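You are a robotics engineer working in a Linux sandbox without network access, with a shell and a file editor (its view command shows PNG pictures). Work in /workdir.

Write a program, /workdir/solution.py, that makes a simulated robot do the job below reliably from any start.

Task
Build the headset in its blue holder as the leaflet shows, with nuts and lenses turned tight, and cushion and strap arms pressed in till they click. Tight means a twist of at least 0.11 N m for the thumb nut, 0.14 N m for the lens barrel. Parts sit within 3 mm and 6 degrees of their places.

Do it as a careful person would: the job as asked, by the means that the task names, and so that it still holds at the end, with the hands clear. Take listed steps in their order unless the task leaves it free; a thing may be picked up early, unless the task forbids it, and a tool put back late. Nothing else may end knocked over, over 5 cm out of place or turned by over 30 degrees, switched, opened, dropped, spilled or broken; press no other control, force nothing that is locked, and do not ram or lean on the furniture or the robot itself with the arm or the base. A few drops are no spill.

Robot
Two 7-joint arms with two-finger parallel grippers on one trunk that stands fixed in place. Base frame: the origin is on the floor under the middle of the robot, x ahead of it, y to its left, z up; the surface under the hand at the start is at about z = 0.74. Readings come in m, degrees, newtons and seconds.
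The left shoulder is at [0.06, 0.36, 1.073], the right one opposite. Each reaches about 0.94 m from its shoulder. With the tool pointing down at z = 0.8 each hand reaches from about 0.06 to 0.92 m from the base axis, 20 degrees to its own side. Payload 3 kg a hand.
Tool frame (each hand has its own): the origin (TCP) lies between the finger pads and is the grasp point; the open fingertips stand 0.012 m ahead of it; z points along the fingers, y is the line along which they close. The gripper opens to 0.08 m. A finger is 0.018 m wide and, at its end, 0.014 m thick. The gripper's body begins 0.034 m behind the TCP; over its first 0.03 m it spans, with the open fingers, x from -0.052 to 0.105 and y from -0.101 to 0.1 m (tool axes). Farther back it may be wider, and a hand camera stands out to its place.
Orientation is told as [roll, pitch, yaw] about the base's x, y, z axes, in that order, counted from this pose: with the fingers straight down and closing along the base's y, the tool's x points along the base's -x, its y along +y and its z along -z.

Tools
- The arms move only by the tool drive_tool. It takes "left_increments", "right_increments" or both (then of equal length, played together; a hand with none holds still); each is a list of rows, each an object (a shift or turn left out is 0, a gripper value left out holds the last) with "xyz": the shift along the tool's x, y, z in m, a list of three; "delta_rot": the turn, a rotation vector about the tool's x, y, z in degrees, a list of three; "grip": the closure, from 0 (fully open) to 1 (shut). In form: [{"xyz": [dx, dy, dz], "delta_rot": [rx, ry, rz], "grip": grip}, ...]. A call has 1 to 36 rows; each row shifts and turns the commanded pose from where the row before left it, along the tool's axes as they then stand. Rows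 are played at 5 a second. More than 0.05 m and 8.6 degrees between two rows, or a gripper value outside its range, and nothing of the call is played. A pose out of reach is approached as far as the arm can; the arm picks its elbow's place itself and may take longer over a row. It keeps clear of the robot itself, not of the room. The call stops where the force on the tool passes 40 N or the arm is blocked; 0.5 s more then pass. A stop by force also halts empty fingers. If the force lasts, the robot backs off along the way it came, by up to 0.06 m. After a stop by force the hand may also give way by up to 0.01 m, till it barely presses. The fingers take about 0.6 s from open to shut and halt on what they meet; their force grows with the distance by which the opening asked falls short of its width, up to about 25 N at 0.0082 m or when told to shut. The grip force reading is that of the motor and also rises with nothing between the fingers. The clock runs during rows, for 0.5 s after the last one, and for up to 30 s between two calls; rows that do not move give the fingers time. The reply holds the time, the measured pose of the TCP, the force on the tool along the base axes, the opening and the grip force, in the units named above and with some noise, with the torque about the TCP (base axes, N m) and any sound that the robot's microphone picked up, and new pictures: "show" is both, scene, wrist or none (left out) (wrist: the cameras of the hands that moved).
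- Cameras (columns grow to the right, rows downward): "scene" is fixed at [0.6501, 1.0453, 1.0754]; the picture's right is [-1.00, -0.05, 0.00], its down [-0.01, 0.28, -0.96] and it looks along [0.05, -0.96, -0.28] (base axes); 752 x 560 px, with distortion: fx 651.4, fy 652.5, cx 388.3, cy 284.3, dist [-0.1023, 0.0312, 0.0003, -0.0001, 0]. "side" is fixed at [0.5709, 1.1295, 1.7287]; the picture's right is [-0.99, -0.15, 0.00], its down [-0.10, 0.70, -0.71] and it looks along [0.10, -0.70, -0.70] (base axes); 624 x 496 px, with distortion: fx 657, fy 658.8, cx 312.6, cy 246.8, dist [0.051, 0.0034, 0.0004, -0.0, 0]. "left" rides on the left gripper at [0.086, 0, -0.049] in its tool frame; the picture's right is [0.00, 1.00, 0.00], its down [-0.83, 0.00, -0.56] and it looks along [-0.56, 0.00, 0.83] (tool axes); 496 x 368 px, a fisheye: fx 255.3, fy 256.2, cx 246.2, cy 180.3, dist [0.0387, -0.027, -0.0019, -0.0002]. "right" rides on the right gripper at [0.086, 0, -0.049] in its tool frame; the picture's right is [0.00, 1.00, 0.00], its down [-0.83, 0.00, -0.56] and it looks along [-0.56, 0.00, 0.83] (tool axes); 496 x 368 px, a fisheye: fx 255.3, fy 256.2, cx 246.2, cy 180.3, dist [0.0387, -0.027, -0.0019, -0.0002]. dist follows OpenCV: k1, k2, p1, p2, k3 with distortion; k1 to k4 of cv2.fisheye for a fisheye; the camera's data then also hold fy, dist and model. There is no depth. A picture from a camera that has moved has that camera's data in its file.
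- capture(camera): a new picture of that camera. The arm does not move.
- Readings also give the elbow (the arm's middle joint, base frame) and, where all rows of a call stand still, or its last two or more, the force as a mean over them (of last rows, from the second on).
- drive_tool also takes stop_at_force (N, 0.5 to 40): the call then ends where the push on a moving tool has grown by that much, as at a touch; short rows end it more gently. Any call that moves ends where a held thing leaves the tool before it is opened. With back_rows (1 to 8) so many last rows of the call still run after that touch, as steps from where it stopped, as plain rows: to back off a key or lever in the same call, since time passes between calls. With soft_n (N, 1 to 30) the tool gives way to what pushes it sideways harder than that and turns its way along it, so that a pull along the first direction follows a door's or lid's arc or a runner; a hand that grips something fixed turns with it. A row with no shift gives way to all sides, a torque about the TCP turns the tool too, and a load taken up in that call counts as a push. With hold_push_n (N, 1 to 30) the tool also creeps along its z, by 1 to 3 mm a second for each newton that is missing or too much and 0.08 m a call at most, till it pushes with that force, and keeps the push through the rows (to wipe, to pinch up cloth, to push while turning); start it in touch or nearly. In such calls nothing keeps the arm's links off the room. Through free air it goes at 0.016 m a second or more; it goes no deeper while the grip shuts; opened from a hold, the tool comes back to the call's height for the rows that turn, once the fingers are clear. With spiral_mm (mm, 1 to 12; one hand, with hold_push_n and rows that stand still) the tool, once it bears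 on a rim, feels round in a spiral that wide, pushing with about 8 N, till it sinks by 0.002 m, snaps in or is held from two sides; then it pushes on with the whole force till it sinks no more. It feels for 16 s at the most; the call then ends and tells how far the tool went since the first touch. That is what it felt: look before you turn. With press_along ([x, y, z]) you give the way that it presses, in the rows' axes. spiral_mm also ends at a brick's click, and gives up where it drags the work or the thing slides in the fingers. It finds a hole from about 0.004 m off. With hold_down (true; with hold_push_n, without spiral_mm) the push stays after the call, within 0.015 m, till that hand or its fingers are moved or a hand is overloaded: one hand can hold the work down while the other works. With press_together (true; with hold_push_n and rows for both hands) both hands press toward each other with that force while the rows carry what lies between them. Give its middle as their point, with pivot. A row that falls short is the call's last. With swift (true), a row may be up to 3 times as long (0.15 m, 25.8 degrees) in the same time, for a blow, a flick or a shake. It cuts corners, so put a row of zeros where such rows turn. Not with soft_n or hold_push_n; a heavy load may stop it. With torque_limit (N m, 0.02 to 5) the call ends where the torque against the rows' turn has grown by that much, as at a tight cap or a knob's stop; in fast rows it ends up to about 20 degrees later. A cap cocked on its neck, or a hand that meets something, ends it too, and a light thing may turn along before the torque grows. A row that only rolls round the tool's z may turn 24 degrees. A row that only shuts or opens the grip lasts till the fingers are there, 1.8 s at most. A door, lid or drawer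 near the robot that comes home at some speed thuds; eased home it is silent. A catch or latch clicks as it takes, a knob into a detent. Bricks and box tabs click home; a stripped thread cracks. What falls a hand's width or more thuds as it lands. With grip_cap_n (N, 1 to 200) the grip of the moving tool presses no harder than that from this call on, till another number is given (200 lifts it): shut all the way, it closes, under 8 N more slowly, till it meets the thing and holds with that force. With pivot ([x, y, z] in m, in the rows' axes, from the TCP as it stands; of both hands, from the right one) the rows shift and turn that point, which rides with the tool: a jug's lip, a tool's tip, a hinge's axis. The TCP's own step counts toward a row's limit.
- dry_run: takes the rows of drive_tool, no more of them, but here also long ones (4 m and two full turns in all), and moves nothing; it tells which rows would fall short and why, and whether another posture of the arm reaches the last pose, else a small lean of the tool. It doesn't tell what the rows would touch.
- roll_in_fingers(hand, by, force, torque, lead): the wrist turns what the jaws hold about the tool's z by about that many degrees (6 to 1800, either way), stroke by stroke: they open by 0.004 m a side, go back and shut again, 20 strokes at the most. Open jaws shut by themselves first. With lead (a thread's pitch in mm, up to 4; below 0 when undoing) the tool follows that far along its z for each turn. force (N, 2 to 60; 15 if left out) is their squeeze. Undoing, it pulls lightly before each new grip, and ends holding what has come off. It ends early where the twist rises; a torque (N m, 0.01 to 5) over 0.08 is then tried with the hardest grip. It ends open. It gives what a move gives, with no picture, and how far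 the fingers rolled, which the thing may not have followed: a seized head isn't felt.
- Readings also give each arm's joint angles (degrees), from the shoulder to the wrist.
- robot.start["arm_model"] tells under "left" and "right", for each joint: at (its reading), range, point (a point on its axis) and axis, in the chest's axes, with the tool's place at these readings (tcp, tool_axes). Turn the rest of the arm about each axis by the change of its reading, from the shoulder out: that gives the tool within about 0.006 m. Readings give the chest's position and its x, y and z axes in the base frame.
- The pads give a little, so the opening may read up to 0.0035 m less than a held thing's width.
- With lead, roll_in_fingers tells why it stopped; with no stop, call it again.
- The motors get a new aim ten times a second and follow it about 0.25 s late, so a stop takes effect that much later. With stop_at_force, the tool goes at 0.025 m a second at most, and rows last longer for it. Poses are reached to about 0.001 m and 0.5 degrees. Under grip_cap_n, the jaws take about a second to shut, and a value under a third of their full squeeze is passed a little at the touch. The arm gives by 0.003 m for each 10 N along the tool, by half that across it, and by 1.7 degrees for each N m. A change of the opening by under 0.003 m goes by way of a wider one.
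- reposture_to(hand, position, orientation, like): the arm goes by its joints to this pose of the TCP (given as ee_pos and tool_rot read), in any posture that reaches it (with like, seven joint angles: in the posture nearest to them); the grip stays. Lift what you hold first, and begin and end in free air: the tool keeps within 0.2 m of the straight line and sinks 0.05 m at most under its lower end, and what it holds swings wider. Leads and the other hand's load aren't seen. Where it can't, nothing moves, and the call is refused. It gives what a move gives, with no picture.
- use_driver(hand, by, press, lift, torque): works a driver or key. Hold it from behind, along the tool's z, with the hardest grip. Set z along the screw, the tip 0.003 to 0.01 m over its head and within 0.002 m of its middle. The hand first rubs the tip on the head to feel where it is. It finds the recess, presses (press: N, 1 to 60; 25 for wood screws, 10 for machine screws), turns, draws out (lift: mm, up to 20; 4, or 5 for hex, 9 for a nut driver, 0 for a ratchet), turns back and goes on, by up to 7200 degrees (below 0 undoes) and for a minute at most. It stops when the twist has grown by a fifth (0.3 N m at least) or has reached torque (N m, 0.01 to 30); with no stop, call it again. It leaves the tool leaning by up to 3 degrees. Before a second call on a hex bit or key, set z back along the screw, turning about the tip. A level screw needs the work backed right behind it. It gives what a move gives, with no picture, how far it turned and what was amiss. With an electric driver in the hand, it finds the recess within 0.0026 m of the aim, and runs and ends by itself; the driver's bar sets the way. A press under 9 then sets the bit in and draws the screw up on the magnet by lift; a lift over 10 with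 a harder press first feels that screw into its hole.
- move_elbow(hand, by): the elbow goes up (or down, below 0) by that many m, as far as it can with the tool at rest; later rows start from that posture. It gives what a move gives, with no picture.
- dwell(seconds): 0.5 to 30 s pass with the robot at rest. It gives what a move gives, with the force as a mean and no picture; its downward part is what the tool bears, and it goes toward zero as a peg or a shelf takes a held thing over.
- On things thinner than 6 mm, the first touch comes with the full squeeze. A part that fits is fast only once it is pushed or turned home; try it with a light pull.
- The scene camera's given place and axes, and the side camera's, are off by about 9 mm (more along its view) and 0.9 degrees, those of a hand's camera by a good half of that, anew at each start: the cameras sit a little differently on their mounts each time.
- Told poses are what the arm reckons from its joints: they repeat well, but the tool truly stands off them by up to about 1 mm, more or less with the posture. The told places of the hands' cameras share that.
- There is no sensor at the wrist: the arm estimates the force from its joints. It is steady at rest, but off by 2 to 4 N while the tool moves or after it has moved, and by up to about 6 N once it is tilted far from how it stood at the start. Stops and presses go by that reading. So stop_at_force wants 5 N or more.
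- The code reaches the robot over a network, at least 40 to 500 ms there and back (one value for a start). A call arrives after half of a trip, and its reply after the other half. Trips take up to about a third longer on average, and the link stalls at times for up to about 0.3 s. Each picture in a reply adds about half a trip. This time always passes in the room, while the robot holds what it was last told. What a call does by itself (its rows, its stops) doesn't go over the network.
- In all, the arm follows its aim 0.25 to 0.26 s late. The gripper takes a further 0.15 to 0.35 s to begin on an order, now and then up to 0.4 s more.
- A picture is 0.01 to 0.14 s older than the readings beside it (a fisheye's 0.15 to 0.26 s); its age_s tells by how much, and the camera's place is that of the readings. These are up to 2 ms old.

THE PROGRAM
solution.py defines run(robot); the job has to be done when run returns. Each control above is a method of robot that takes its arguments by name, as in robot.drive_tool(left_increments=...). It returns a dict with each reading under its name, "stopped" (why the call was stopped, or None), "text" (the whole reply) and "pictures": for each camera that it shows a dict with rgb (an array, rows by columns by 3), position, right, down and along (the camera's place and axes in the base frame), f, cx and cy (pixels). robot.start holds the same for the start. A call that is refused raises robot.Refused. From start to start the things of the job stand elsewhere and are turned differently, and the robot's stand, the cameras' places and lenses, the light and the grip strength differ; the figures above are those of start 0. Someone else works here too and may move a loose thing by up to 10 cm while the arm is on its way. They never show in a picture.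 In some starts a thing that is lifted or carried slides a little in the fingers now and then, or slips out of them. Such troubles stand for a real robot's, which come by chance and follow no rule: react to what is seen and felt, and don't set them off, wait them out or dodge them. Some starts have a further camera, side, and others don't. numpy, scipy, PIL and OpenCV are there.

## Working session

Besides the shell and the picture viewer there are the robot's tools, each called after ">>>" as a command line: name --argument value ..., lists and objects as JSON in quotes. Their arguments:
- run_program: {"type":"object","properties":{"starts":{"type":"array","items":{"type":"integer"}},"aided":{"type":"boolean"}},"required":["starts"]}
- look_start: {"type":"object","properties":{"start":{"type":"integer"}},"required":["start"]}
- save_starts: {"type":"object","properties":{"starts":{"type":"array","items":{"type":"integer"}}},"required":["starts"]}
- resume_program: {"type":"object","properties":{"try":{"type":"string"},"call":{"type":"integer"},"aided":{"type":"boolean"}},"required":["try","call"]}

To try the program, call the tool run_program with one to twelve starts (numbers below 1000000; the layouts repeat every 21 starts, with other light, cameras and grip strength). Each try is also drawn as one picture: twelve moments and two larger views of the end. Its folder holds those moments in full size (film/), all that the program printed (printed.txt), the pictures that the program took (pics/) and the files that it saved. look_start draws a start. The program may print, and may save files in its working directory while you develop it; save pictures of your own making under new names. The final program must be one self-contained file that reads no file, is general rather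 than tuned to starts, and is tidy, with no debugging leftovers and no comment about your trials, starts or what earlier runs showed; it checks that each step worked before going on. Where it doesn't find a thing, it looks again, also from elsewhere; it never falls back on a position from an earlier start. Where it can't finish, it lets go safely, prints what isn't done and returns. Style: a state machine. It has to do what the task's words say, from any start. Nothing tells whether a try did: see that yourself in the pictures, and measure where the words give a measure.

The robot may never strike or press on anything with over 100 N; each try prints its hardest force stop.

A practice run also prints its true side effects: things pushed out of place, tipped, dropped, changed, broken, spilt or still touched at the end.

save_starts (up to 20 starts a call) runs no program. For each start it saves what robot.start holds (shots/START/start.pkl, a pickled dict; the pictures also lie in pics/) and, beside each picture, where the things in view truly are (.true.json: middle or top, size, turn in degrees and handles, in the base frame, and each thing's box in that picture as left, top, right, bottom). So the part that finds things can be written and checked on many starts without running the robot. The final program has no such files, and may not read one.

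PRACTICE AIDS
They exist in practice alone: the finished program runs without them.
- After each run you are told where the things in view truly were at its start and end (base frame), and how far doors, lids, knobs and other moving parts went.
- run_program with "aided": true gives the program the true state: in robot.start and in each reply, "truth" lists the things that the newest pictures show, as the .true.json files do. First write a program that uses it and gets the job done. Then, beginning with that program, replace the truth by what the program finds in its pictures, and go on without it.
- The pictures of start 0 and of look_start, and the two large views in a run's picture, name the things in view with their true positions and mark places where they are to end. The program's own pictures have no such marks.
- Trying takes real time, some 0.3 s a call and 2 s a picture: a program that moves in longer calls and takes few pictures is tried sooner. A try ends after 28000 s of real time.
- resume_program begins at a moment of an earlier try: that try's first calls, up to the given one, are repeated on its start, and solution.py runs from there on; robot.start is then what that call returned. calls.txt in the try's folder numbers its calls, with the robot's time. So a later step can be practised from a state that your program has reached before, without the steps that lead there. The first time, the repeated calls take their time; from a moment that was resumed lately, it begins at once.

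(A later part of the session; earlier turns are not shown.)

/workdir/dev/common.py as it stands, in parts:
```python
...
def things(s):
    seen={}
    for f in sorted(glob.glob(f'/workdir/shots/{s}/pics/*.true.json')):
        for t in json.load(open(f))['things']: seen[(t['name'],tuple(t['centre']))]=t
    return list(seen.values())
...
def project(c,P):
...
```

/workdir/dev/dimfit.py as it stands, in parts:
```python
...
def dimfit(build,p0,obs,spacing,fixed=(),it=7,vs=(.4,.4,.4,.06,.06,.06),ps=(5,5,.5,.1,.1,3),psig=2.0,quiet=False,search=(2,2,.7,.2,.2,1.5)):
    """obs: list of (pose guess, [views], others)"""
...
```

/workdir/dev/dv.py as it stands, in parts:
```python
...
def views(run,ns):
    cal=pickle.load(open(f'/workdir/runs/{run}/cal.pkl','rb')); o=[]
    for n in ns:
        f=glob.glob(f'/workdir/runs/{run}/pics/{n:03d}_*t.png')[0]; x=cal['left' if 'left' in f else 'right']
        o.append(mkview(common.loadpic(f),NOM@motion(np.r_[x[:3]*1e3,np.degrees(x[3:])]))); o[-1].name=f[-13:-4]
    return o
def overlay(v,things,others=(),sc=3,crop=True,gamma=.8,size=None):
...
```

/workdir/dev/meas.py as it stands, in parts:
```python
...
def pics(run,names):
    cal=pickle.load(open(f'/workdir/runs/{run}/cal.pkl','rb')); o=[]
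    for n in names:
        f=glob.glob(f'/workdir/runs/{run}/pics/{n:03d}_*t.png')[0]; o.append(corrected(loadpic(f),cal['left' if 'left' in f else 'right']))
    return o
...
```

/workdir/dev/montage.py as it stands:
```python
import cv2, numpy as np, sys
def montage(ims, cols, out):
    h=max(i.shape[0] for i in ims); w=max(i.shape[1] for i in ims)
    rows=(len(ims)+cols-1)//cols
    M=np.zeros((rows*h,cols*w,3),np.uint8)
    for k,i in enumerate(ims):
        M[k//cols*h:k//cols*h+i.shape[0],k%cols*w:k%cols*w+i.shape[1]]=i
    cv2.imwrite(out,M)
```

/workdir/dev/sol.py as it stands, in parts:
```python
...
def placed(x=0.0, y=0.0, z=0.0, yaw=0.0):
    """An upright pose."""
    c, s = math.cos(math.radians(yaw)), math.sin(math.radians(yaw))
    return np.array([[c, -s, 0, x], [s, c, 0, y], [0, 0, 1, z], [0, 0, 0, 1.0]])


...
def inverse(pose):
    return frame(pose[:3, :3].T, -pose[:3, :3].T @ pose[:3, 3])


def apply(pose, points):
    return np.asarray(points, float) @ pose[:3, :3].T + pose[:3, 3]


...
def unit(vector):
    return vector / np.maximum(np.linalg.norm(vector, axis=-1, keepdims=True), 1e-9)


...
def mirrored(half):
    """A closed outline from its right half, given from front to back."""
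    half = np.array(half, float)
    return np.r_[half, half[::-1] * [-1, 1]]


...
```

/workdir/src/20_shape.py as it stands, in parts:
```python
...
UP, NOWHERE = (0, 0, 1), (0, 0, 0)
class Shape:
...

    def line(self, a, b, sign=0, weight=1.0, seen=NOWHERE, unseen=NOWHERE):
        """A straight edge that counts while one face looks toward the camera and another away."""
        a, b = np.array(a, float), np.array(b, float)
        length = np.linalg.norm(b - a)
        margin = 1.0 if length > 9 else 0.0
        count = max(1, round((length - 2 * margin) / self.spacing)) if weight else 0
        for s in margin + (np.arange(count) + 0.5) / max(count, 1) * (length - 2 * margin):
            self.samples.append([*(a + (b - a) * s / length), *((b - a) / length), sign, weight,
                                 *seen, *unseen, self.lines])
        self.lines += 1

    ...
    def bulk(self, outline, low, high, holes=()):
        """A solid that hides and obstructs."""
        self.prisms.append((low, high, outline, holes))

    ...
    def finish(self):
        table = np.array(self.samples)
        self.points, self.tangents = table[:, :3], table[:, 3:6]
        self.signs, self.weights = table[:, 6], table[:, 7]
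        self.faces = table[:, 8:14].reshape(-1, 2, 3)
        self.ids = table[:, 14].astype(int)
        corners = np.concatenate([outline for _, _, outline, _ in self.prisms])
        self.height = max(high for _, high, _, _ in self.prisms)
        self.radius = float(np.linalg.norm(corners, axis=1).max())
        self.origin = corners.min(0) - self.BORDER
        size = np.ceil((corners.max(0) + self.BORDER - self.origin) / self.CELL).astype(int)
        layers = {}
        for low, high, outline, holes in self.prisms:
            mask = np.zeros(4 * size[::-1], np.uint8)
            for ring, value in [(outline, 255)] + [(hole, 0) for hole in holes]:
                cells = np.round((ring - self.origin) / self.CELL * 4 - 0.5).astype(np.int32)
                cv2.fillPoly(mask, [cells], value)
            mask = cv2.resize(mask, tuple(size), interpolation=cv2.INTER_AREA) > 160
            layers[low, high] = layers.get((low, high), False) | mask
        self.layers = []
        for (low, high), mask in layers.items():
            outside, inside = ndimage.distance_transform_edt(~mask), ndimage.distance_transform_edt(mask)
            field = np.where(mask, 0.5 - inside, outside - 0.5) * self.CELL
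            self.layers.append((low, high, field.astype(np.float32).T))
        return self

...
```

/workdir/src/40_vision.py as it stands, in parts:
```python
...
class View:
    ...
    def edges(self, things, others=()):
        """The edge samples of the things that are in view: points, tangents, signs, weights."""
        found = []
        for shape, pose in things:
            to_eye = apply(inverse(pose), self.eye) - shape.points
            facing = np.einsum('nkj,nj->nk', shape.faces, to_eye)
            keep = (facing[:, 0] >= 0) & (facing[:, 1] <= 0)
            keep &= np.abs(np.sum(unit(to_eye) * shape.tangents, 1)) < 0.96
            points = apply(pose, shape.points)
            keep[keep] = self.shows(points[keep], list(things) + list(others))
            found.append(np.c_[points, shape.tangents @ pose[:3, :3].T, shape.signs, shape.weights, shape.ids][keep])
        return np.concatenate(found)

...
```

```bash
cd /workdir && cat dev/dimfit.py dev/t3.py dev/t4.py dev/meas.py dev/show.py dev/build.sh; cat solution.py; ls runs/005_start0 | head -20
```

```text
from dv import *
import sol
class Rec(Shape):
    def __init__(s,sp): super().__init__(sp); s.ends=[]
    def line(s,a,b,*x,**k): s.ends.append(np.r_[a,b]); super().line(a,b,*x,**k)
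class Lite(Rec):
    def line(s,a,b,*x,**k): s.ends.append(np.r_[a,b])
class PD(dict):
    def __getattr__(s,k): return s[k]
def dimfit(build,p0,obs,spacing,fixed=(),it=7,vs=(.4,.4,.4,.06,.06,.06),ps=(5,5,.5,.1,.1,3),psig=2.0,quiet=False,search=(2,2,.7,.2,.2,1.5)):
    """obs: list of (pose guess, [views], others)"""
    p=PD(p0); names=[k for k in p if k not in fixed]; n=len(names)
    def mk(cls,p): s=cls(spacing); build(s,p); return s
    sh=mk(Rec,p).finish(); G=[o[0] for o in obs]; VV=[(g,v,o[2] if len(o)>2 else ()) for g,o in enumerate(obs) for v in o[1]]
    D=[six_of(inverse(G[g])@align(v,[(sh,G[g])],G[g],search,ot).change@G[g]) for g,v,ot in VV]
    X=np.zeros(n+6*len(G)+7*len(VV)); gi=lambda g:slice(n+6*g,n+6*g+6); vi=lambda k:slice(n+6*len(G)+7*k,n+6*len(G)+7*k+7)
    for g in range(len(G)): X[gi(g)]=np.median([d for d,w in zip(D,VV) if w[0]==g],0)
    for k,w in enumerate(VV): X[vi(k)][:6]=D[k]-X[gi(w[0])]
    S=np.r_[[psig]*n,np.tile(ps,len(G)),np.tile(np.r_[vs,.2],len(VV))]
    for i in range(it):
        tol=[2,1.5,1,.7][i] if i<4 else .5
        p=PD(p0); p.update({k:p0[k]+x for k,x in zip(names,X)})
        sh=mk(Rec,p).finish(); E=np.array(sh.ends); dE=[(np.array(mk(Lite,PD(p,**{k:p[k]+.05})).ends)-E)/.05 for k in names]
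        H=np.diag(1/S**2); b=-X/S**2; sup=[]; poses=[]
        for k,(g,v,ot) in enumerate(VV):
            T=G[g]@motion(X[gi(g)]+X[vi(k)][:6]); poses.append(T); e=v.edges([(sh,T)],ot)
            if len(e)<5: sup.append(0); continue
            a,c,s=v.profiles(e,4); o,s=nearest_peaks(c,s); J6=v.shifts(e[:,:3],a,T); ids=e[:,8].astype(int)
            q=apply(inverse(T),e[:,:3]); fr=(np.linalg.norm(q-E[ids,:3],axis=1)/np.linalg.norm(E[ids,3:]-E[ids,:3],axis=1))[:,None]
            J=np.zeros((len(e),len(X)))
            for j,d in enumerate(dE): J[:,j]=np.sum((d[ids,:3]*(1-fr)+d[ids,3:]*fr)*J6[:,:3],1)
            J[:,gi(g)]=J6; J[:,vi(k)]=np.c_[J6,e[:,6]]; o=o-e[:,6]*X[vi(k)][6]
            w=e[:,7]*s**2/(1+(o/tol)**2)**2*3; H+=J.T@(J*w[:,None]); b+=J.T@(w*o); sup.append(np.average(s*np.exp(-.5*(o/.7)**2),weights=e[:,7]))
        X+=np.linalg.solve(H,b)
    sd=np.sqrt(np.diag(np.linalg.inv(H)))
    print(build.__name__,' '.join('%s=%.2f(%.2f)'%(k,p0[k]+x,s) for k,x,s in zip(names,X,sd)))
    print('  sup',np.array(sup),'bloom',np.array([X[vi(k)][6] for k in range(len(VV))]))
    print('  pose',[six_of(G[g]@motion(X[gi(g)])) for g in range(len(G))][:3],'view rms',np.std([X[vi(k)][:6] for k in range(len(VV))],0))
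    return [(v,[(sh,T)],ot) for (g,v,ot),T in zip(VV,poses)]
from dimfit import *
def visor(p):
    return mirrored([(p.n1,p.n1v),(p.n2,p.n2v),(p.n3,p.n3v),(p.n4,-p.W)]+[(p.L-p.r+p.r*math.sin(a),-p.W+p.r-p.r*math.cos(a)) for a in np.radians([0,22.5,45,67.5,90])]+[(p.L-p.r+p.r*math.cos(a),p.W-p.r+p.r*math.sin(a)) for a in np.radians([0,22.5,45,67.5,90])])
VP=dict(n1=5.5,n1v=-28,n2=13,n2v=-32.5,n3=21,n3v=-45,n4=28,W=48,L=92,r=30,wall=3)
def holder(s,p):
    V=visor(p)
    s.prism(rectangle(0,0,p.pl,p.pw),0,p.pz,sides=0,foot=0,weight=.6)
    s.prism(V,6,p.rim,holes=[inset(V,p.wall)],weight=0,sides=0,foot=0); s.mark(V,p.rim,1); s.mark(inset(V,p.wall)[::-1],p.rim,1,.6); s.bulk(V,6,10)
    for k in (-1,1):
        for u,v in (p.gu,-p.gv),(p.gu,p.gv),(p.gu2,0): s.prism(circle(k*u,v,p.gr,12),p.pz,p.gz,sign=-1,sides=.5,foot=0)
        s.prism(rectangle(k*p.lu,p.lv,p.ll,p.lw),10,p.lz,sign=1,sides=0,foot=0)
        s.prism(circle(k*p.su,p.sv,p.sr,12),14,55,weight=0,sides=1,foot=0)
        s.mark(circle(k*p.ku,p.kv,p.kr,12),p.kz,-1,2)
        s.prism(rectangle(k*p.ku,p.kv,p.ko,p.ko),10,p.kt,[rectangle(k*p.ku,p.kv,p.ki,p.ki)],sides=0,foot=0,weight=.3)
V=views('005_start0',[2,4,5,7,8,10,11,13])+views('006_start0',[39,41,42])+views('004_start0',[20,22,24])
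r=dimfit(holder,dict(VP,pl=235,pw=135,pz=6,rim=21,gu=48,gv=53.5,gu2=97.5,gr=5.7,gz=17,lu=73,lv=6,ll=10,lw=42,lz=14,su=73,sv=0,sr=2.3,ku=47,kv=-33.5,kr=4.6,kz=11,ko=21,ki=17.5,kt=15),[(placed(760.1,99.6,740,-90),V)],3,fixed=['L','W'],it=10,ps=(5,5,.1,.1,.1,3))
ims=[overlay(*r[i],sc=4,size=(900,560)) for i in (9,13)]
def board(s,p):
    s.prism(rectangle(0,0,p.L,p.W),0,p.t,sides=0,foot=0); s.prism(rectangle(p.hu,0,p.hl,p.hw),2,p.hz,weight=.3,sides=0,foot=0)
    for u,l,w in (p.bu,p.bl,p.bw),(p.fu,p.fl,p.fl): s.prism(rectangle(u,0,l+2*p.wall,w+2*p.wall),2,p.fz,[rectangle(u,0,l,w)],sign=-1,weight=.4,sides=0,foot=0)
    for k in(-1,1): s.mark(circle(k*p.su,p.sv,p.sr,12),p.t,1,2)
r=dimfit(board,dict(L=160,W=56,t=2,hu=0,hl=16,hw=32,hz=13,bu=-38,bl=49.5,bw=37.5,fu=40,fl=41.5,wall=2,fz=5,su=73,sv=-6,sr=5.2),[(placed(645,397,740,-108),views('005_start0',[17,19,20,24,59,61,62,63])),(placed(671,337,740,-103),views('005_start0',[16]))],2,fixed=['L'])
ims+=[overlay(*r[i],sc=4,size=(900,560)) for i in (0,8)]
def carrier(s,p):
    s.prism(rectangle(0,0,p.L,p.W),12,p.t,sides=0,foot=0)
    for k in(-1,1):
        s.prism(rectangle(k*p.fu,0,p.fl+2*p.wall,p.fl+2*p.wall),15,p.fz,[rectangle(k*p.fu,0,p.fl,p.fl)],sign=1,weight=.5,sides=0,foot=0)
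        s.mark(circle(k*p.su,p.sv,p.sr,12),p.t,-1,2)
r=dimfit(carrier,dict(L=160,W=56,t=15,fu=32,fl=45.5,wall=2,fz=19,su=73,sv=-6,sr=3),[(placed(821,398,740,-97),views('005_start0',[26,28,29,33]))],2,fixed=['L'])
ims+=[overlay(*r[i],sc=4,size=(900,560)) for i in (0,2)]
montage(ims,2,'/workdir/v/a.png')
def housing(s,p):
    V=visor(p); eyes=[circle(k*p.eu,p.ev,p.ei) for k in(-1,1)]
    s.prism(V,0,p.rim,[inset(V,p.wall)],sign=1,sides=.3,foot=.3); s.bulk(V,22,26,eyes)
    for k,e in zip((-1,1),eyes):
        s.prism(circle(k*p.eu,p.ev,p.eo),26,p.ez,[e],weight=.3,sides=0,foot=0); s.mark(circle(k*p.su,p.sv,p.sr,8),p.deck,-1,2)
        s.prism(rectangle(k*p.ku,0,p.kl,p.kw),12,p.kz,[rectangle(k*p.ju,0,p.jl,p.jw)],sign=1,sides=0,foot=0)
r=dimfit(housing,dict(VP,rim=34,eu=32,ev=6,ei=20,eo=23,ez=32,su=73,sv=0,sr=2.8,deck=27,ku=99.5,kl=15,kw=26,kz=32,ju=100,jl=7.5,jw=19),[(placed(836,-136,740,-90),views('006_start0',[47,50,54,58,62])+views('005_start0',[72]))],2,fixed=['L','W'])
ims=[overlay(*r[i],sc=4,size=(900,700),gamma=.6) for i in (1,5)]
montage(ims,2,'/workdir/v/b.png')
from dimfit import *
import sol
def housing(s,p):
    V=VISOR; eyes=[circle(k*32,6,p.ei) for k in(-1,1)]
    s.prism(V,0,p.rim,[inset(V,p.wall)],sign=1,sides=.3,foot=.3); s.mark(inset(V,p.wall)[::-1],p.rim,1); s.bulk(V,22,26,eyes)
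    for k,e in zip((-1,1),eyes):
        s.prism(circle(k*32,6,p.eo),26,p.ez,[e],sign=1,top=.3,crease=.3,sides=0,foot=0); s.mark(e[::-1],p.ez,0,.3); s.mark(circle(k*73,0,p.sr,8),p.deck,-1,2)
        sl=rectangle(k*p.ju,0,p.jl,p.jw); s.prism(rectangle(k*p.ku,0,p.kl,p.kw),12,p.kz,[sl],sign=1,sides=0,foot=0); s.mark(sl[::-1],p.kz,1)
def screen(s,p):
    s.prism(rectangle(0,0,p.L,p.L),0,p.h,top=.4,crease=.4); s.mark(rectangle(0,0,p.l,p.l),p.h2,-1)
for g in 1.0,1.6,2.2:
    sol.GAMMA=g; print('gamma',g)
    dimfit(housing,dict(wall=3,rim=34,ei=20.6,eo=23,ez=31,sr=3.3,deck=27,ku=99.5,kl=15,kw=26,kz=32,ju=100,jl=9,jw=19),[(placed(836,-136,740,-90),views('006_start0',[47,50,54,58,62])+views('005_start0',[72]))],2,fixed=['wall'])
    dimfit(screen,dict(L=44,h=9,h2=9,l=40.5),[(placed(804,543,740,172),views('005_start0',[54,55,57,35,42,26,29]))],1.5)
import sys; sys.path.insert(0,'/workdir/dev')
from common import *
from montage import montage
np.set_printoptions(suppress=True,linewidth=200,precision=2)
def pics(run,names):
    cal=pickle.load(open(f'/workdir/runs/{run}/cal.pkl','rb')); o=[]
    for n in names:
        f=glob.glob(f'/workdir/runs/{run}/pics/{n:03d}_*t.png')[0]; o.append(corrected(loadpic(f),cal['left' if 'left' in f else 'right']))
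    return o
def plane(c,o,ax,ay,W,H,res):
    u=np.arange(-W/2,W/2+1e-9,res); v=np.arange(H/2,-H/2-1e-9,-res); U,V=np.meshgrid(u,v)
    P=np.array(o)+(U[...,None]*np.array(ax)+V[...,None]*np.array(ay))/1e3
    uv=project(c,P).astype(np.float32); return cv2.remap(c['rgb'],uv[...,0],uv[...,1],cv2.INTER_CUBIC)
def top(c,xy,yaw,z,W,H,res):
    a=np.radians(yaw); return plane(c,[xy[0],xy[1],z],[np.cos(a),np.sin(a),0],[-np.sin(a),np.cos(a),0],W,H,res)
def grid(im,W,H,res,label='',step=10,gamma=1):
    im=np.ascontiguousarray((255*(im[:,:,::-1]/255.)**gamma).astype(np.uint8))
    for u in np.arange(-(W//2//step)*step,W/2+1,step):
        for v in np.arange(-(H//2//step)*step,H/2+1,step):
            x,y=int(round((u+W/2)/res)),int(round((H/2-v)/res)); cv2.circle(im,(x,y),2 if u==0 or v==0 else 1,(0,0,255),-1)
            if v==0: cv2.putText(im,str(int(u)),(x-8,im.shape[0]-3),0,.35,(0,255,255),1)
            if u==0: cv2.putText(im,str(int(v)),(1,y+4),0,.35,(0,255,255),1)
    cv2.putText(im,label,(25,12),0,.45,(0,255,0),1); return im
def sweep(C,xy,yaw,W,H,zs):
    for z in zs:
        G=[]
        for c in C:
            g=cv2.cvtColor(top(c,xy,yaw,z,W,H,.25),cv2.COLOR_RGB2GRAY).astype(np.float32); g=cv2.GaussianBlur(g,(0,0),1.5)-cv2.GaussianBlur(g,(0,0),5); G.append(g/np.linalg.norm(g))
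        yield float(np.linalg.norm(np.mean(G,0)))
def height(C,xy,yaw,u,v,W,H,z0=0.738,z1=0.82):
    a=np.radians(yaw); p=np.array(xy)+np.array([u*np.cos(a)-v*np.sin(a),u*np.sin(a)+v*np.cos(a)])/1e3
    zs=np.arange(z0,z1,0.00025); s=np.array(list(sweep(C,p,yaw,W,H,zs))); k=s.argmax(); return round((zs[k]-0.74)*1e3,2),round(s[k],2)
import sys,cv2,numpy as np
sys.path.insert(0,'/workdir/dev')
from montage import montage
# usage: show.py out cols scale files...
out,cols,sc=sys.argv[1],int(sys.argv[2]),float(sys.argv[3])
ims=[]
for f in sys.argv[4:]:
    crop=None
    if '@' in f: f,c=f.split('@'); crop=list(map(int,c.split(',')))
    im=cv2.imread(f)
    if crop: im=im[crop[1]:crop[3],crop[0]:crop[2]]
    im=cv2.resize(im,None,fx=sc,fy=sc,interpolation=cv2.INTER_CUBIC if sc>1 else cv2.INTER_AREA)
    cv2.putText(im,f.split('/')[-1][:-4],(3,12),0,0.45,(0,0,255),1)
    ims.append(im)
montage(ims,cols,out)
#!/bin/bash
cd /workdir; python3 - <<'P'
import glob
parts=[open(f).read().strip('\n') for f in sorted(glob.glob('src/*.py'))]
open('/workdir/dev/sol.py','w').write('\n\n\n'.join(parts)+'\n')
P
import sys; sys.path.insert(0,'/workdir/dev')
from mo import *
def look(P,d,up,D):
    """camera looks along d at P from distance D; picture's 'down' is toward up"""
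    d=np.array(d,float); d/=np.linalg.norm(d); dn=np.array(up,float); dn-=d*(dn@d); dn/=np.linalg.norm(dn); r=np.cross(dn,d)
    M=np.stack([[0,1,0],[-.8267,0,-.5626],[-.5626,0,.8267]],1)
    R=np.stack([r,dn,d],1)@M.T
    return np.array(P)-D*d-R@CAM,R
def run(robot):
    b=B(robot)
    G=np.array([0.6,-0.12,1.02])
    b.go('right',G,R0,still=4)
    # left camera on the upper side, looking toward -y
    p,R=look(G+[0,0,0.04],[0,-1,0],[0,0,-1],0.30)
    b.go('left',[0.55,0.3,1.05],rz(-90)@R0)
    p,R=look(G+[0,0,0.03],[0,-1,0],[0,0,1],0.32)
    b.go('left',p,R,still=4,show='wrist')
    for yaw,g in [(45,0),(90,0),(135,0),(180,0),(-90,0),(-90,0.6),(-90,1),(0,1)]:
        b.go('right',G,rz(yaw)@R0,grip=g,still=6)
        print(b.last['right_ee_pos'],b.last['right_tool_rot'],b.last['right_width'])
        robot.capture(camera='left')
        if g>0: robot.capture(camera='right')
    b.go('right',[0.45,-0.4,1.05],R0,grip=0)
    b.go('left',[0.6,0.2,1.0],R0)
    # leaflet
    for P in ([1.07,0.2,0.9],[1.07,0.02,0.9],[1.02,0.2,0.82],[1.02,0.05,0.82]):
        p,R=look(P,[0.85,-0.1,-0.5],[0,0,1],0.21)
        b.go('left',p,R,still=4,show='wrist')
    b.go('left',[0.7,0.2,1.0],R0)
    # holder from low angles
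    for d in ([1,0,-0.7],[0.5,-0.8,-0.7],[0,-1,-0.7]):
        p,R=look([0.76,0.1,0.78],d,[0,0,1],0.2)
        b.go('left',p,R,still=4,show='wrist')
    b.go('left',[0.55,0.4,1.05],R0)
    for P,d,D in [([0.836,-0.136,0.77],[0.3,0,-1],0.17),([0.836,-0.136,0.77],[0.5,0.5,-1],0.17),([0.836,-0.136,0.77],[0.0,0.8,-1],0.19),([0.836,-0.2,0.77],[0.1,0.3,-1],0.15),([0.836,-0.1,0.77],[0.3,0.1,-1],0.15),
                  ([0.7,-0.175,0.77],[1,0,-0.7],0.2),([0.7,-0.175,0.77],[0,1,-0.7],0.2),([0.573,-0.287,0.75],[0,1,-0.6],0.15),([0.613,-0.008,0.75],[1,0.4,-0.6],0.14),([0.569,0.094,0.75],[1,0.2,-0.6],0.14)]:
        p,R=look(P,d,[d[0],d[1],1],D)
        b.go('right',p+[0,0,0.05],R,quiet=True)
        b.go('right',p,R,still=4,show='wrist')
        b.go('right',p+[0,0,0.05],R,quiet=True)
cal.pkl
calls.txt
film
film.png
pics
printed.txt
solution.py
```

View /workdir/start0/pics/000_side.png

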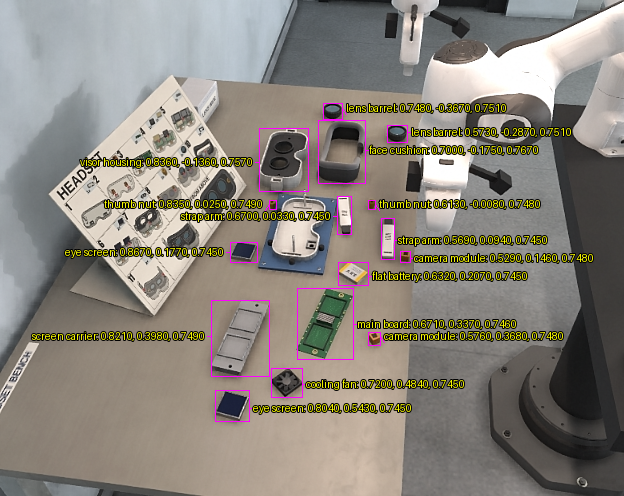

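```bash
cd /workdir && ls runs/006_start0/pics | grep png | tr '\n' ' '; python3 dev/show.py v/a.png 2 1.6 runs/006_start0/pics/0{30,32,33,35}_left.png 2>&1 | tail -1; cat shots/0/pics/000_side.true.json | head -c 2500
```

```text
000_left.png 000_right.png 000_scene.png 000_side.png 004_left.png 007_left.png 009_left.png 012_left.png 014_left.png 018_left.png 020_left.png 021_right.png 024_left.png 025_right.png 027_left.png 028_right.png 033_left.png 034_left.png 035_left.png 037_left.png 039_left.png 041_left.png 042_left.png 047_right.png 050_right.png 054_right.png 058_right.png 062_right.png 066_right.png 070_right.png 073_right.png 077_right.png 081_right.png 
{"time_s": 0.0, "things": [{"name": "main board", "centre": [0.671, 0.337, 0.746], "size": [0.16, 0.056, 0.013], "yaw": -103.0, "tilt": 0, "foot_top_z": [0.74, 0.753], "box": [297, 288, 353, 359]}, {"name": "flat battery", "centre": [0.632, 0.207, 0.745], "size": [0.048, 0.036, 0.01], "yaw": -32.0, "tilt": 0, "foot_top_z": [0.74, 0.75], "box": [338, 262, 368, 285]}, {"name": "cooling fan", "centre": [0.72, 0.484, 0.745], "size": [0.04, 0.04, 0.01], "yaw": -41.0, "tilt": 0, "foot_top_z": [0.74, 0.75], "box": [271, 368, 302, 397]}, {"name": "screen carrier", "centre": [0.821, 0.398, 0.749], "size": [0.16, 0.056, 0.019], "yaw": -97.0, "tilt": 0, "foot_top_z": [0.74, 0.759], "box": [211, 300, 269, 376]}, {"name": "visor housing", "centre": [0.836, -0.136, 0.757], "size": [0.214, 0.096, 0.034], "yaw": -90.0, "tilt": 0, "foot_top_z": [0.74, 0.774], "box": [259, 128, 308, 191]}, {"name": "camera module", "centre": [0.576, 0.368, 0.748], "size": [0.016, 0.016, 0.016], "yaw": -146.0, "tilt": 0, "foot_top_z": [0.74, 0.756], "box": [368, 332, 380, 345]}, {"name": "eye screen", "centre": [0.867, 0.177, 0.745], "size":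 [0.044, 0.044, 0.009], "yaw": 85.0, "tilt": 0, "foot_top_z": [0.74, 0.749], "box": [230, 242, 257, 262]}, {"name": "camera module", "centre": [0.529, 0.146, 0.748], "size": [0.016, 0.016, 0.016], "yaw": 84.0, "tilt": 0, "foot_top_z": [0.74, 0.756], "box": [400, 251, 410, 262]}, {"name": "eye screen", "centre": [0.804, 0.543, 0.745], "size": [0.044, 0.044, 0.009], "yaw": 172.0, "tilt": 0, "foot_top_z": [0.74, 0.749], "box": [215, 390, 249, 421]}, {"name": "thumb nut", "centre": [0.613, -0.008, 0.748], "size": [0.016, 0.016, 0.017], "yaw": 79.0, "tilt": 0, "foot_top_z": [0.74, 0.757], "box": [368, 200, 375, 209]}, {"name": "lens barrel", "centre": [0.573, -0.287, 0.751], "size": [0.05, 0.05, 0.022], "yaw": 104.0, "tilt": 0, "foot_top_z": [0.74, 0.761], "box": [387, 125, 407, 142]}, {"name": "strap arm", "centre": [0.569, 0.094, 0.745], "size": [0.011, 0.025, 0.119], "yaw": 93.0, "tilt": 90, "foot_top_z": [0.74, 0.751], "box": [381, 218, 394, 259]}, {"name": "thumb nut", "centre": [0.835, 0.025, 0.749], "size": [0.016, 0.016, 0.017], "yaw": -104.0, "tilt": 5, "foot_top_z": [0.74, 0.758], "box": [269, 200, 276, 209]}, {"name": "lens barrel", "centre": [0.748, -0.367, 0.751], "size": [0.05, 0.05, 0.022], "yaw": -144.0, "tilt": 0, "foot_top_z": [0.74, 0.761], "box": [323, 103, 342, 119]}, {"name": "strap arm", "centre": [0.67, 0.033, 0.745], "size": [0.011, 0.
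```

```bash
cd /workdir && python3 dev/show.py v/a.png 2 1.6 runs/006_start0/pics/0{33,34,35,37}_left.png; python3 dev/show.py v/b.png 3 1.15 runs/006_start0/pics/0{66,70,73,77,81,54}_right.png
```

```text
(no output)
```

View /workdir/v/a.png

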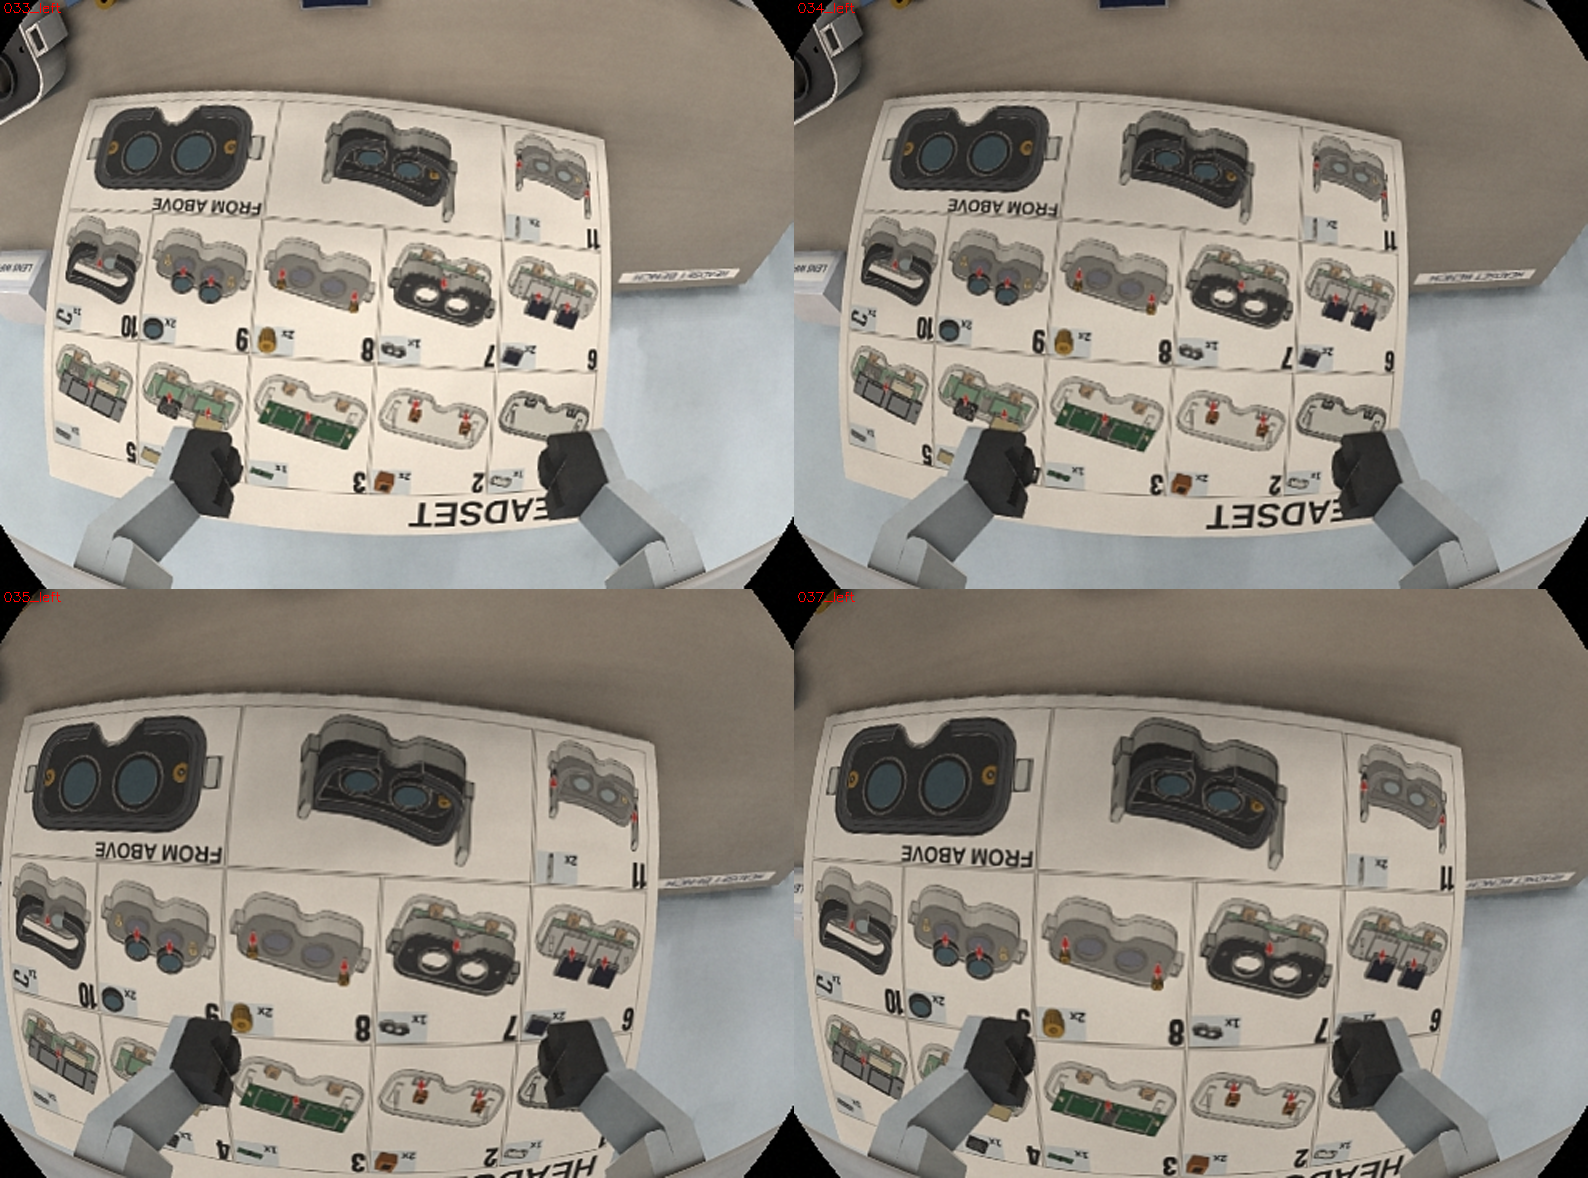

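View /workdir/v/b.png

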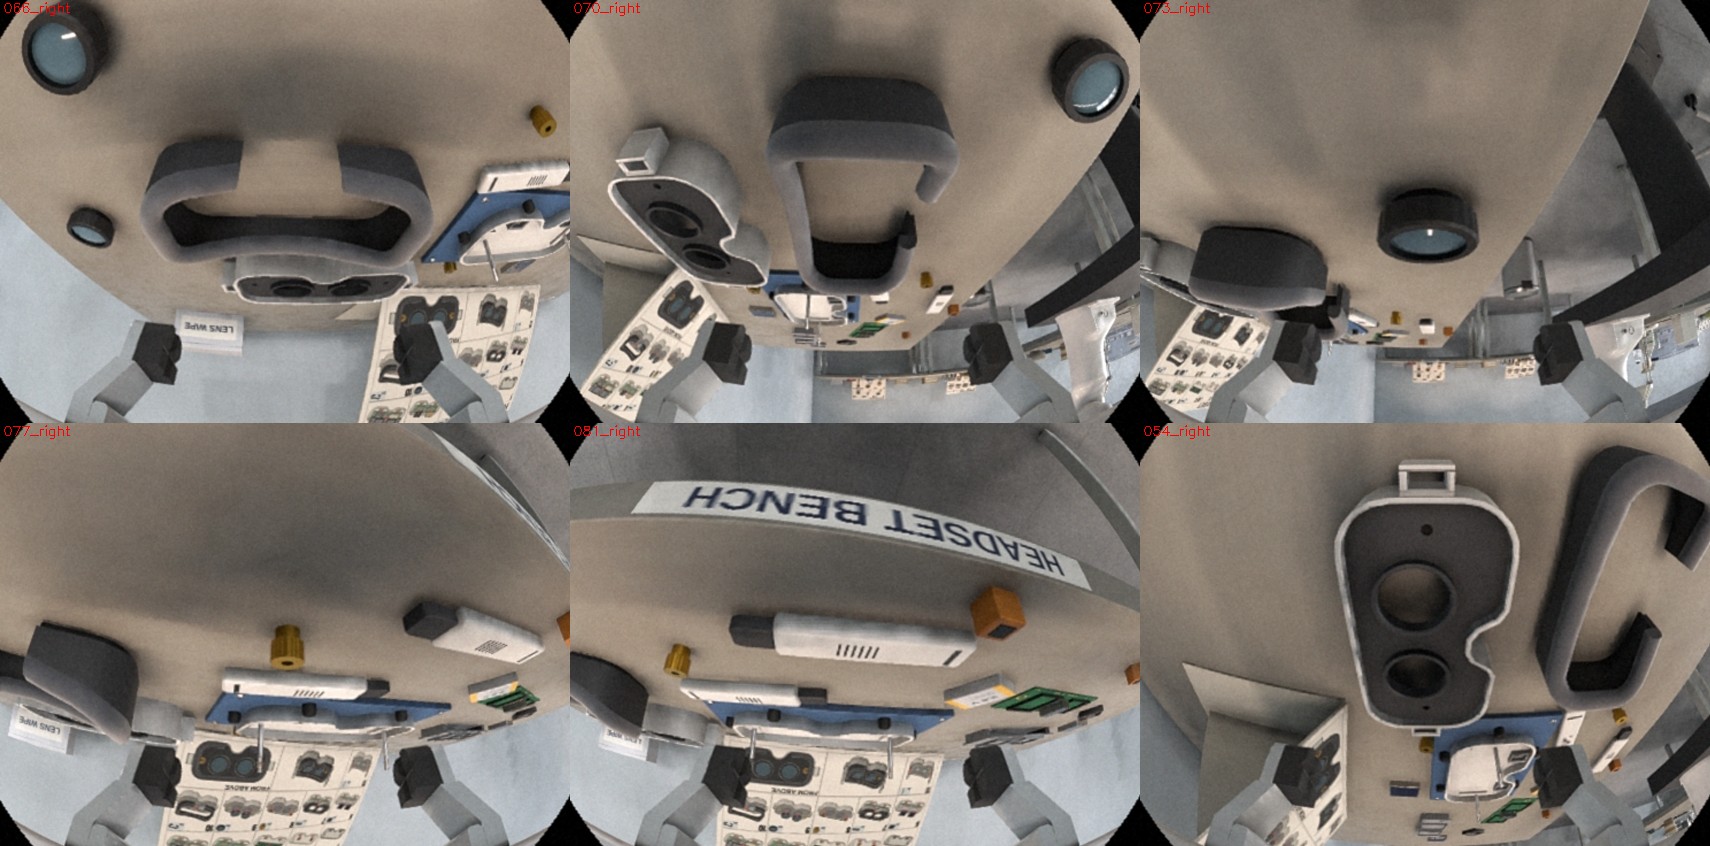

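```bash
cd /workdir && cat > dev/t5.py <<'E'
from meas import *
C=pics('005_start0',[74,76,77,80])+pics('006_start0',[66,70,54,73])
ims=[]
for c in C[:6]:
    px=project(c,np.array([[0.7+dx,-0.175+dy,z] for dx in(-.055,.055) for dy in (-.1,.1) for z in (.74,.8)]))
    lo=np.maximum(px.min(0),0).astype(int); hi=px.max(0).astype(int)
    im=c['rgb'][lo[1]:hi[1],lo[0]:hi[0],::-1]; k=min(620/im.shape[1],520/im.shape[0])
    ims.append(cv2.resize((255*(im/255.)**.55).astype(np.uint8),None,fx=k,fy=k,interpolation=cv2.INTER_CUBIC))
montage(ims,3,'/workdir/v/a.png')
E
cd dev && python3 t5.py; python3 -c "
import common
for t in common.things(0): print(t['name'],t['centre'],t['size'],t['yaw'],t['tilt'])"
```

```text
main board [0.671, 0.337, 0.746] [0.16, 0.056, 0.013] -103.0 0
flat battery [0.632, 0.207, 0.745] [0.048, 0.036, 0.01] -32.0 0
cooling fan [0.72, 0.484, 0.745] [0.04, 0.04, 0.01] -41.0 0
screen carrier [0.821, 0.398, 0.749] [0.16, 0.056, 0.019] -97.0 0
visor housing [0.836, -0.136, 0.757] [0.214, 0.096, 0.034] -90.0 0
camera module [0.576, 0.368, 0.748] [0.016, 0.016, 0.016] -146.0 0
eye screen [0.867, 0.177, 0.745] [0.044, 0.044, 0.009] 85.0 0
camera module [0.529, 0.146, 0.748] [0.016, 0.016, 0.016] 84.0 0
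eye screen [0.804, 0.543, 0.745] [0.044, 0.044, 0.009] 172.0 0
thumb nut [0.613, -0.008, 0.748] [0.016, 0.016, 0.017] 79.0 0
lens barrel [0.573, -0.287, 0.751] [0.05, 0.05, 0.022] 104.0 0
strap arm [0.569, 0.094, 0.745] [0.011, 0.025, 0.119] 93.0 90
thumb nut [0.835, 0.025, 0.749] [0.016, 0.016, 0.017] -104.0 5
lens barrel [0.748, -0.367, 0.751] [0.05, 0.05, 0.022] -144.0 0
strap arm [0.67, 0.033, 0.745] [0.011, 0.025, 0.119] -85.0 90
face cushion [0.7, -0.175, 0.767] [0.184, 0.096, 0.054] -92.0 0
```

View /workdir/v/a.png

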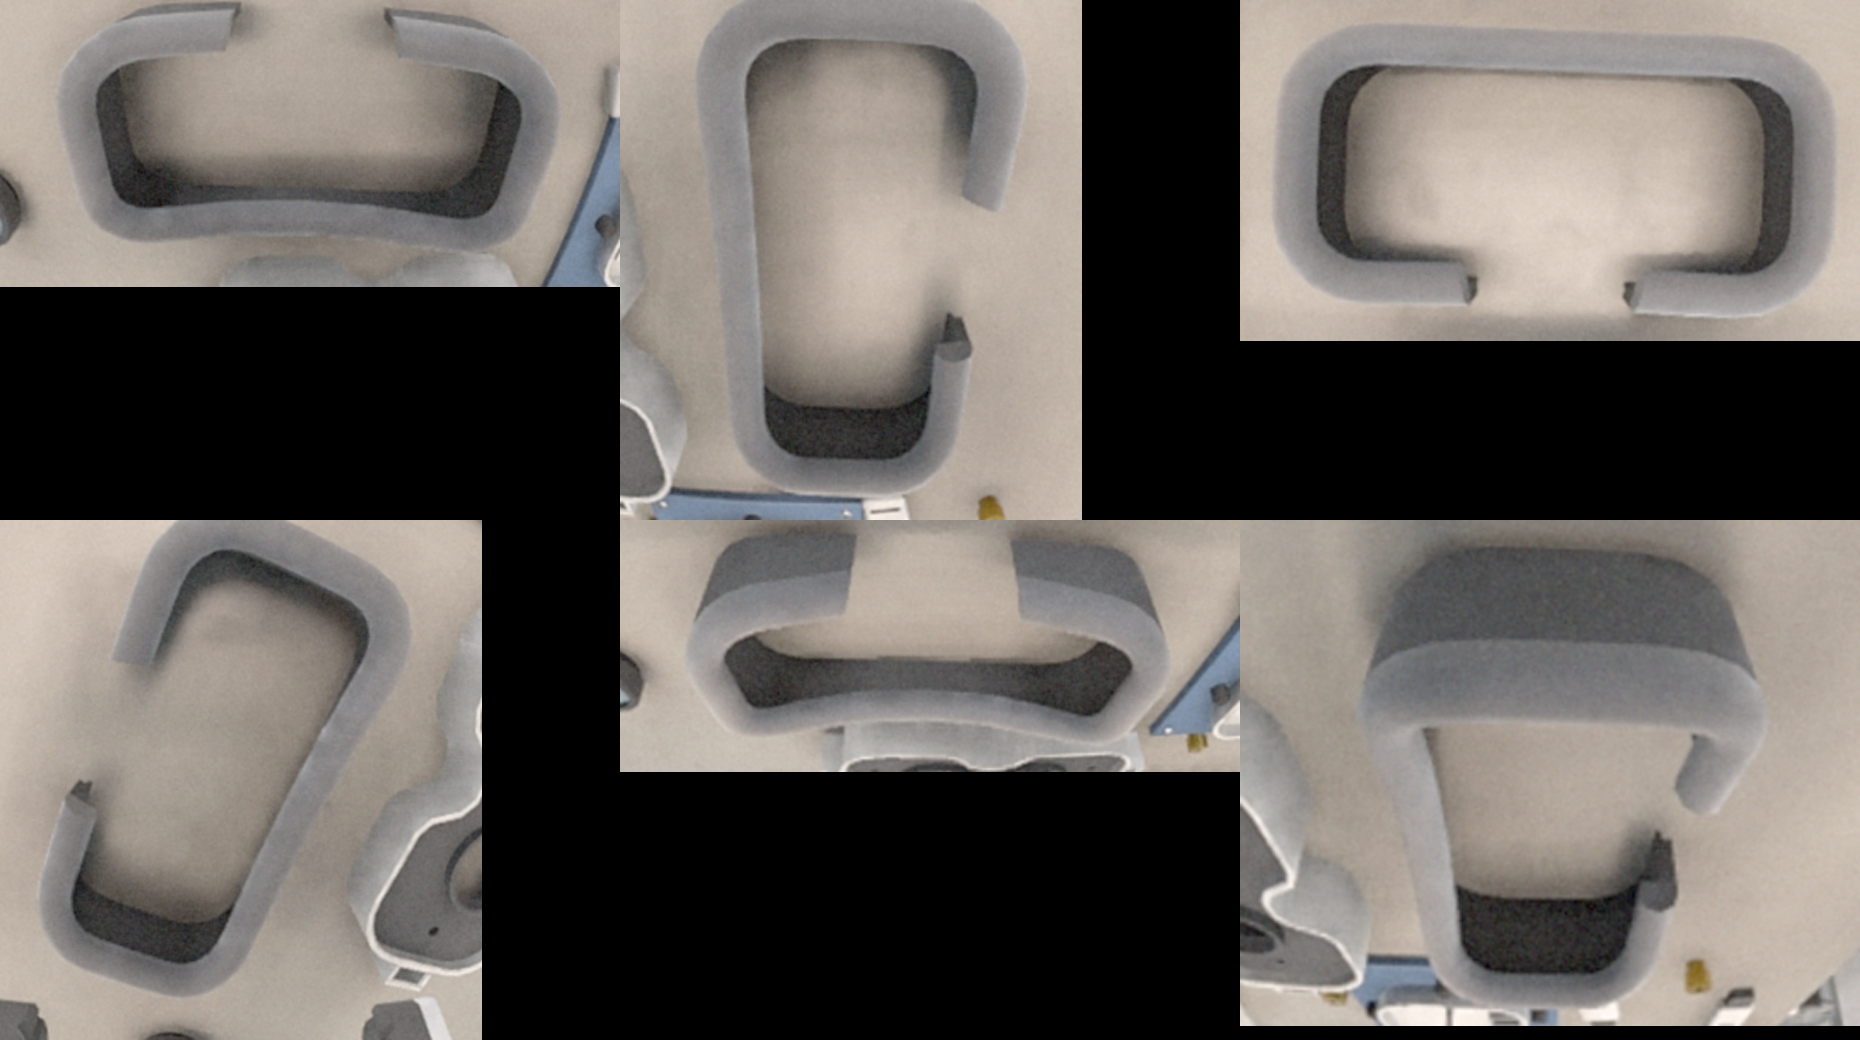

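```bash
cd /workdir && python3 - <<'E'
import re
p='src/20_shape.py'; s=open(p).read()
s=s.replace('''    def line(self, a, b, sign=0, weight=1.0, seen=NOWHERE, unseen=NOWHERE):
        """A straight edge that counts while one face looks toward the camera and another away."""''','''    def line(self, a, b, sign=0, weight=1.0, seen=NOWHERE, unseen=NOWHERE, bulge=0.0):
        """A straight edge that counts while one face looks toward the camera and another away.

        With a bulge it is the right-hand outline of a rod of that radius.
        """''')
s=s.replace("*seen, *unseen, self.lines])","*seen, *unseen, bulge, self.lines])")
s=s.replace("self.ids = table[:, 14].astype(int)","self.bulges = table[:, 14:15]\n        self.ids = table[:, 15].astype(int)")
open(p,'w').write(s)
p='src/40_vision.py'; s=open(p).read()
s=s.replace("points = apply(pose, shape.points)\n","points = apply(pose, shape.points + shape.bulges * unit(np.cross(shape.tangents, to_eye)))\n")
open(p,'w').write(s)
p='dev/dimfit.py'; s=open(p).read()
s=s.replace("s.ends.append(np.r_[a,b])","s.ends.append(np.r_[a,b,k.get('bulge',0)])")
s=s.replace("fr=(np.linalg.norm(q-E[ids,:3],axis=1)/np.linalg.norm(E[ids,3:]-E[ids,:3],axis=1))[:,None]","ab=E[ids,3:6]-E[ids,:3]; fr=(np.sum((q-E[ids,:3])*ab,1)/np.sum(ab*ab,1))[:,None]; out=unit(np.cross(ab,apply(inverse(T),v.eye)-q))")
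s=s.replace("d[ids,3:]*fr)","d[ids,3:6]*fr+d[ids,6:]*out)")
open(p,'w').write(s)
E
dev/build.sh; cat > dev/t6.py <<'E'
from dimfit import *
def cline(p,d):
    r=p.R-d; A=np.radians(np.arange(0,91,22.5))
    half=[(p.gap,-48+d),(44,-48+d)]+[(92-p.R+r*math.sin(a),-48+p.R-r*math.cos(a)) for a in A]+[(92-p.R+r*math.cos(a),48-p.R+r*math.sin(a)) for a in A]+[(44,48-d),(25,48-d),(8,48-d)]
    return mirrored(half)
def cushion(s,p):
    c=cline(p,p.d); h=p.h0+p.k*(c[:,0]/86)**2+p.k1*np.abs(c[:,0]/86)+p.kv*c[:,1]/42; C=np.c_[c,h]
    o,i=cline(p,p.o),cline(p,p.i); co,ci=cline(p,p.d-3),cline(p,p.d+3)
    for n in range(len(c)-1):
        s.line(C[n],C[n+1],bulge=p.r); s.line(C[n+1],C[n],bulge=p.r)
        t=unit(c[n+1]-c[n]); f=np.array([t[1],-t[0],0])
        s.line([*o[n],p.zo],[*o[n+1],p.zo],-1,.7,f); s.line([*i[n+1],p.zi],[*i[n],p.zi],-1,.7,-f)
        s.bulk(np.array([co[n],co[n+1],ci[n+1],ci[n]]),0,round(min(h[n],h[n+1])/3)*3)
    for k in(-1,1):
        a,b=[k*p.gap,-48+p.o,0],[k*p.gap,-48+p.o,25]
        s.line(*((a,b) if k<0 else (b,a)),-1,.7,(0,-1,0),(-k,0,0))
V=views('005_start0',[74,76,77,80])+views('006_start0',[66,70,54])
r=dimfit(cushion,dict(R=30,gap=27,d=6,r=6.3,h0=29,k=18,k1=0,kv=0,o=0,i=10,zo=2,zi=0),[(placed(700,-175,740,-92),V)],3,it=14,search=(1,1,.3,.1,.1,1),psig=4,ps=(2,2,.1,.1,.1,1))
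montage([overlay(*x,sc=4,size=(620,520),gamma=.55) for x in r[:6]],3,'/workdir/v/a.png')
E
cd dev; python3 t6.py
```

```text
cushion R=29.57(0.18) gap=26.60(3.57) d=6.72(0.08) r=7.15(0.02) h0=27.15(0.33) k=23.54(0.69) k1=-3.98(0.81) kv=-0.20(0.09) o=0.36(0.22) i=10.14(0.18) zo=4.27(0.55) zi=0.07(0.41)
  sup [0.48 0.37 0.48 0.41 0.46 0.46 0.47] bloom [-0.06  0.06 -0.1   0.01  0.01  0.08  0.  ]
  pose [array([ 699.38, -175.76,  740.  ,    0.08,    0.09,  -92.04])] view rms [0.25 0.38 0.41 0.01 0.01 0.01]
```

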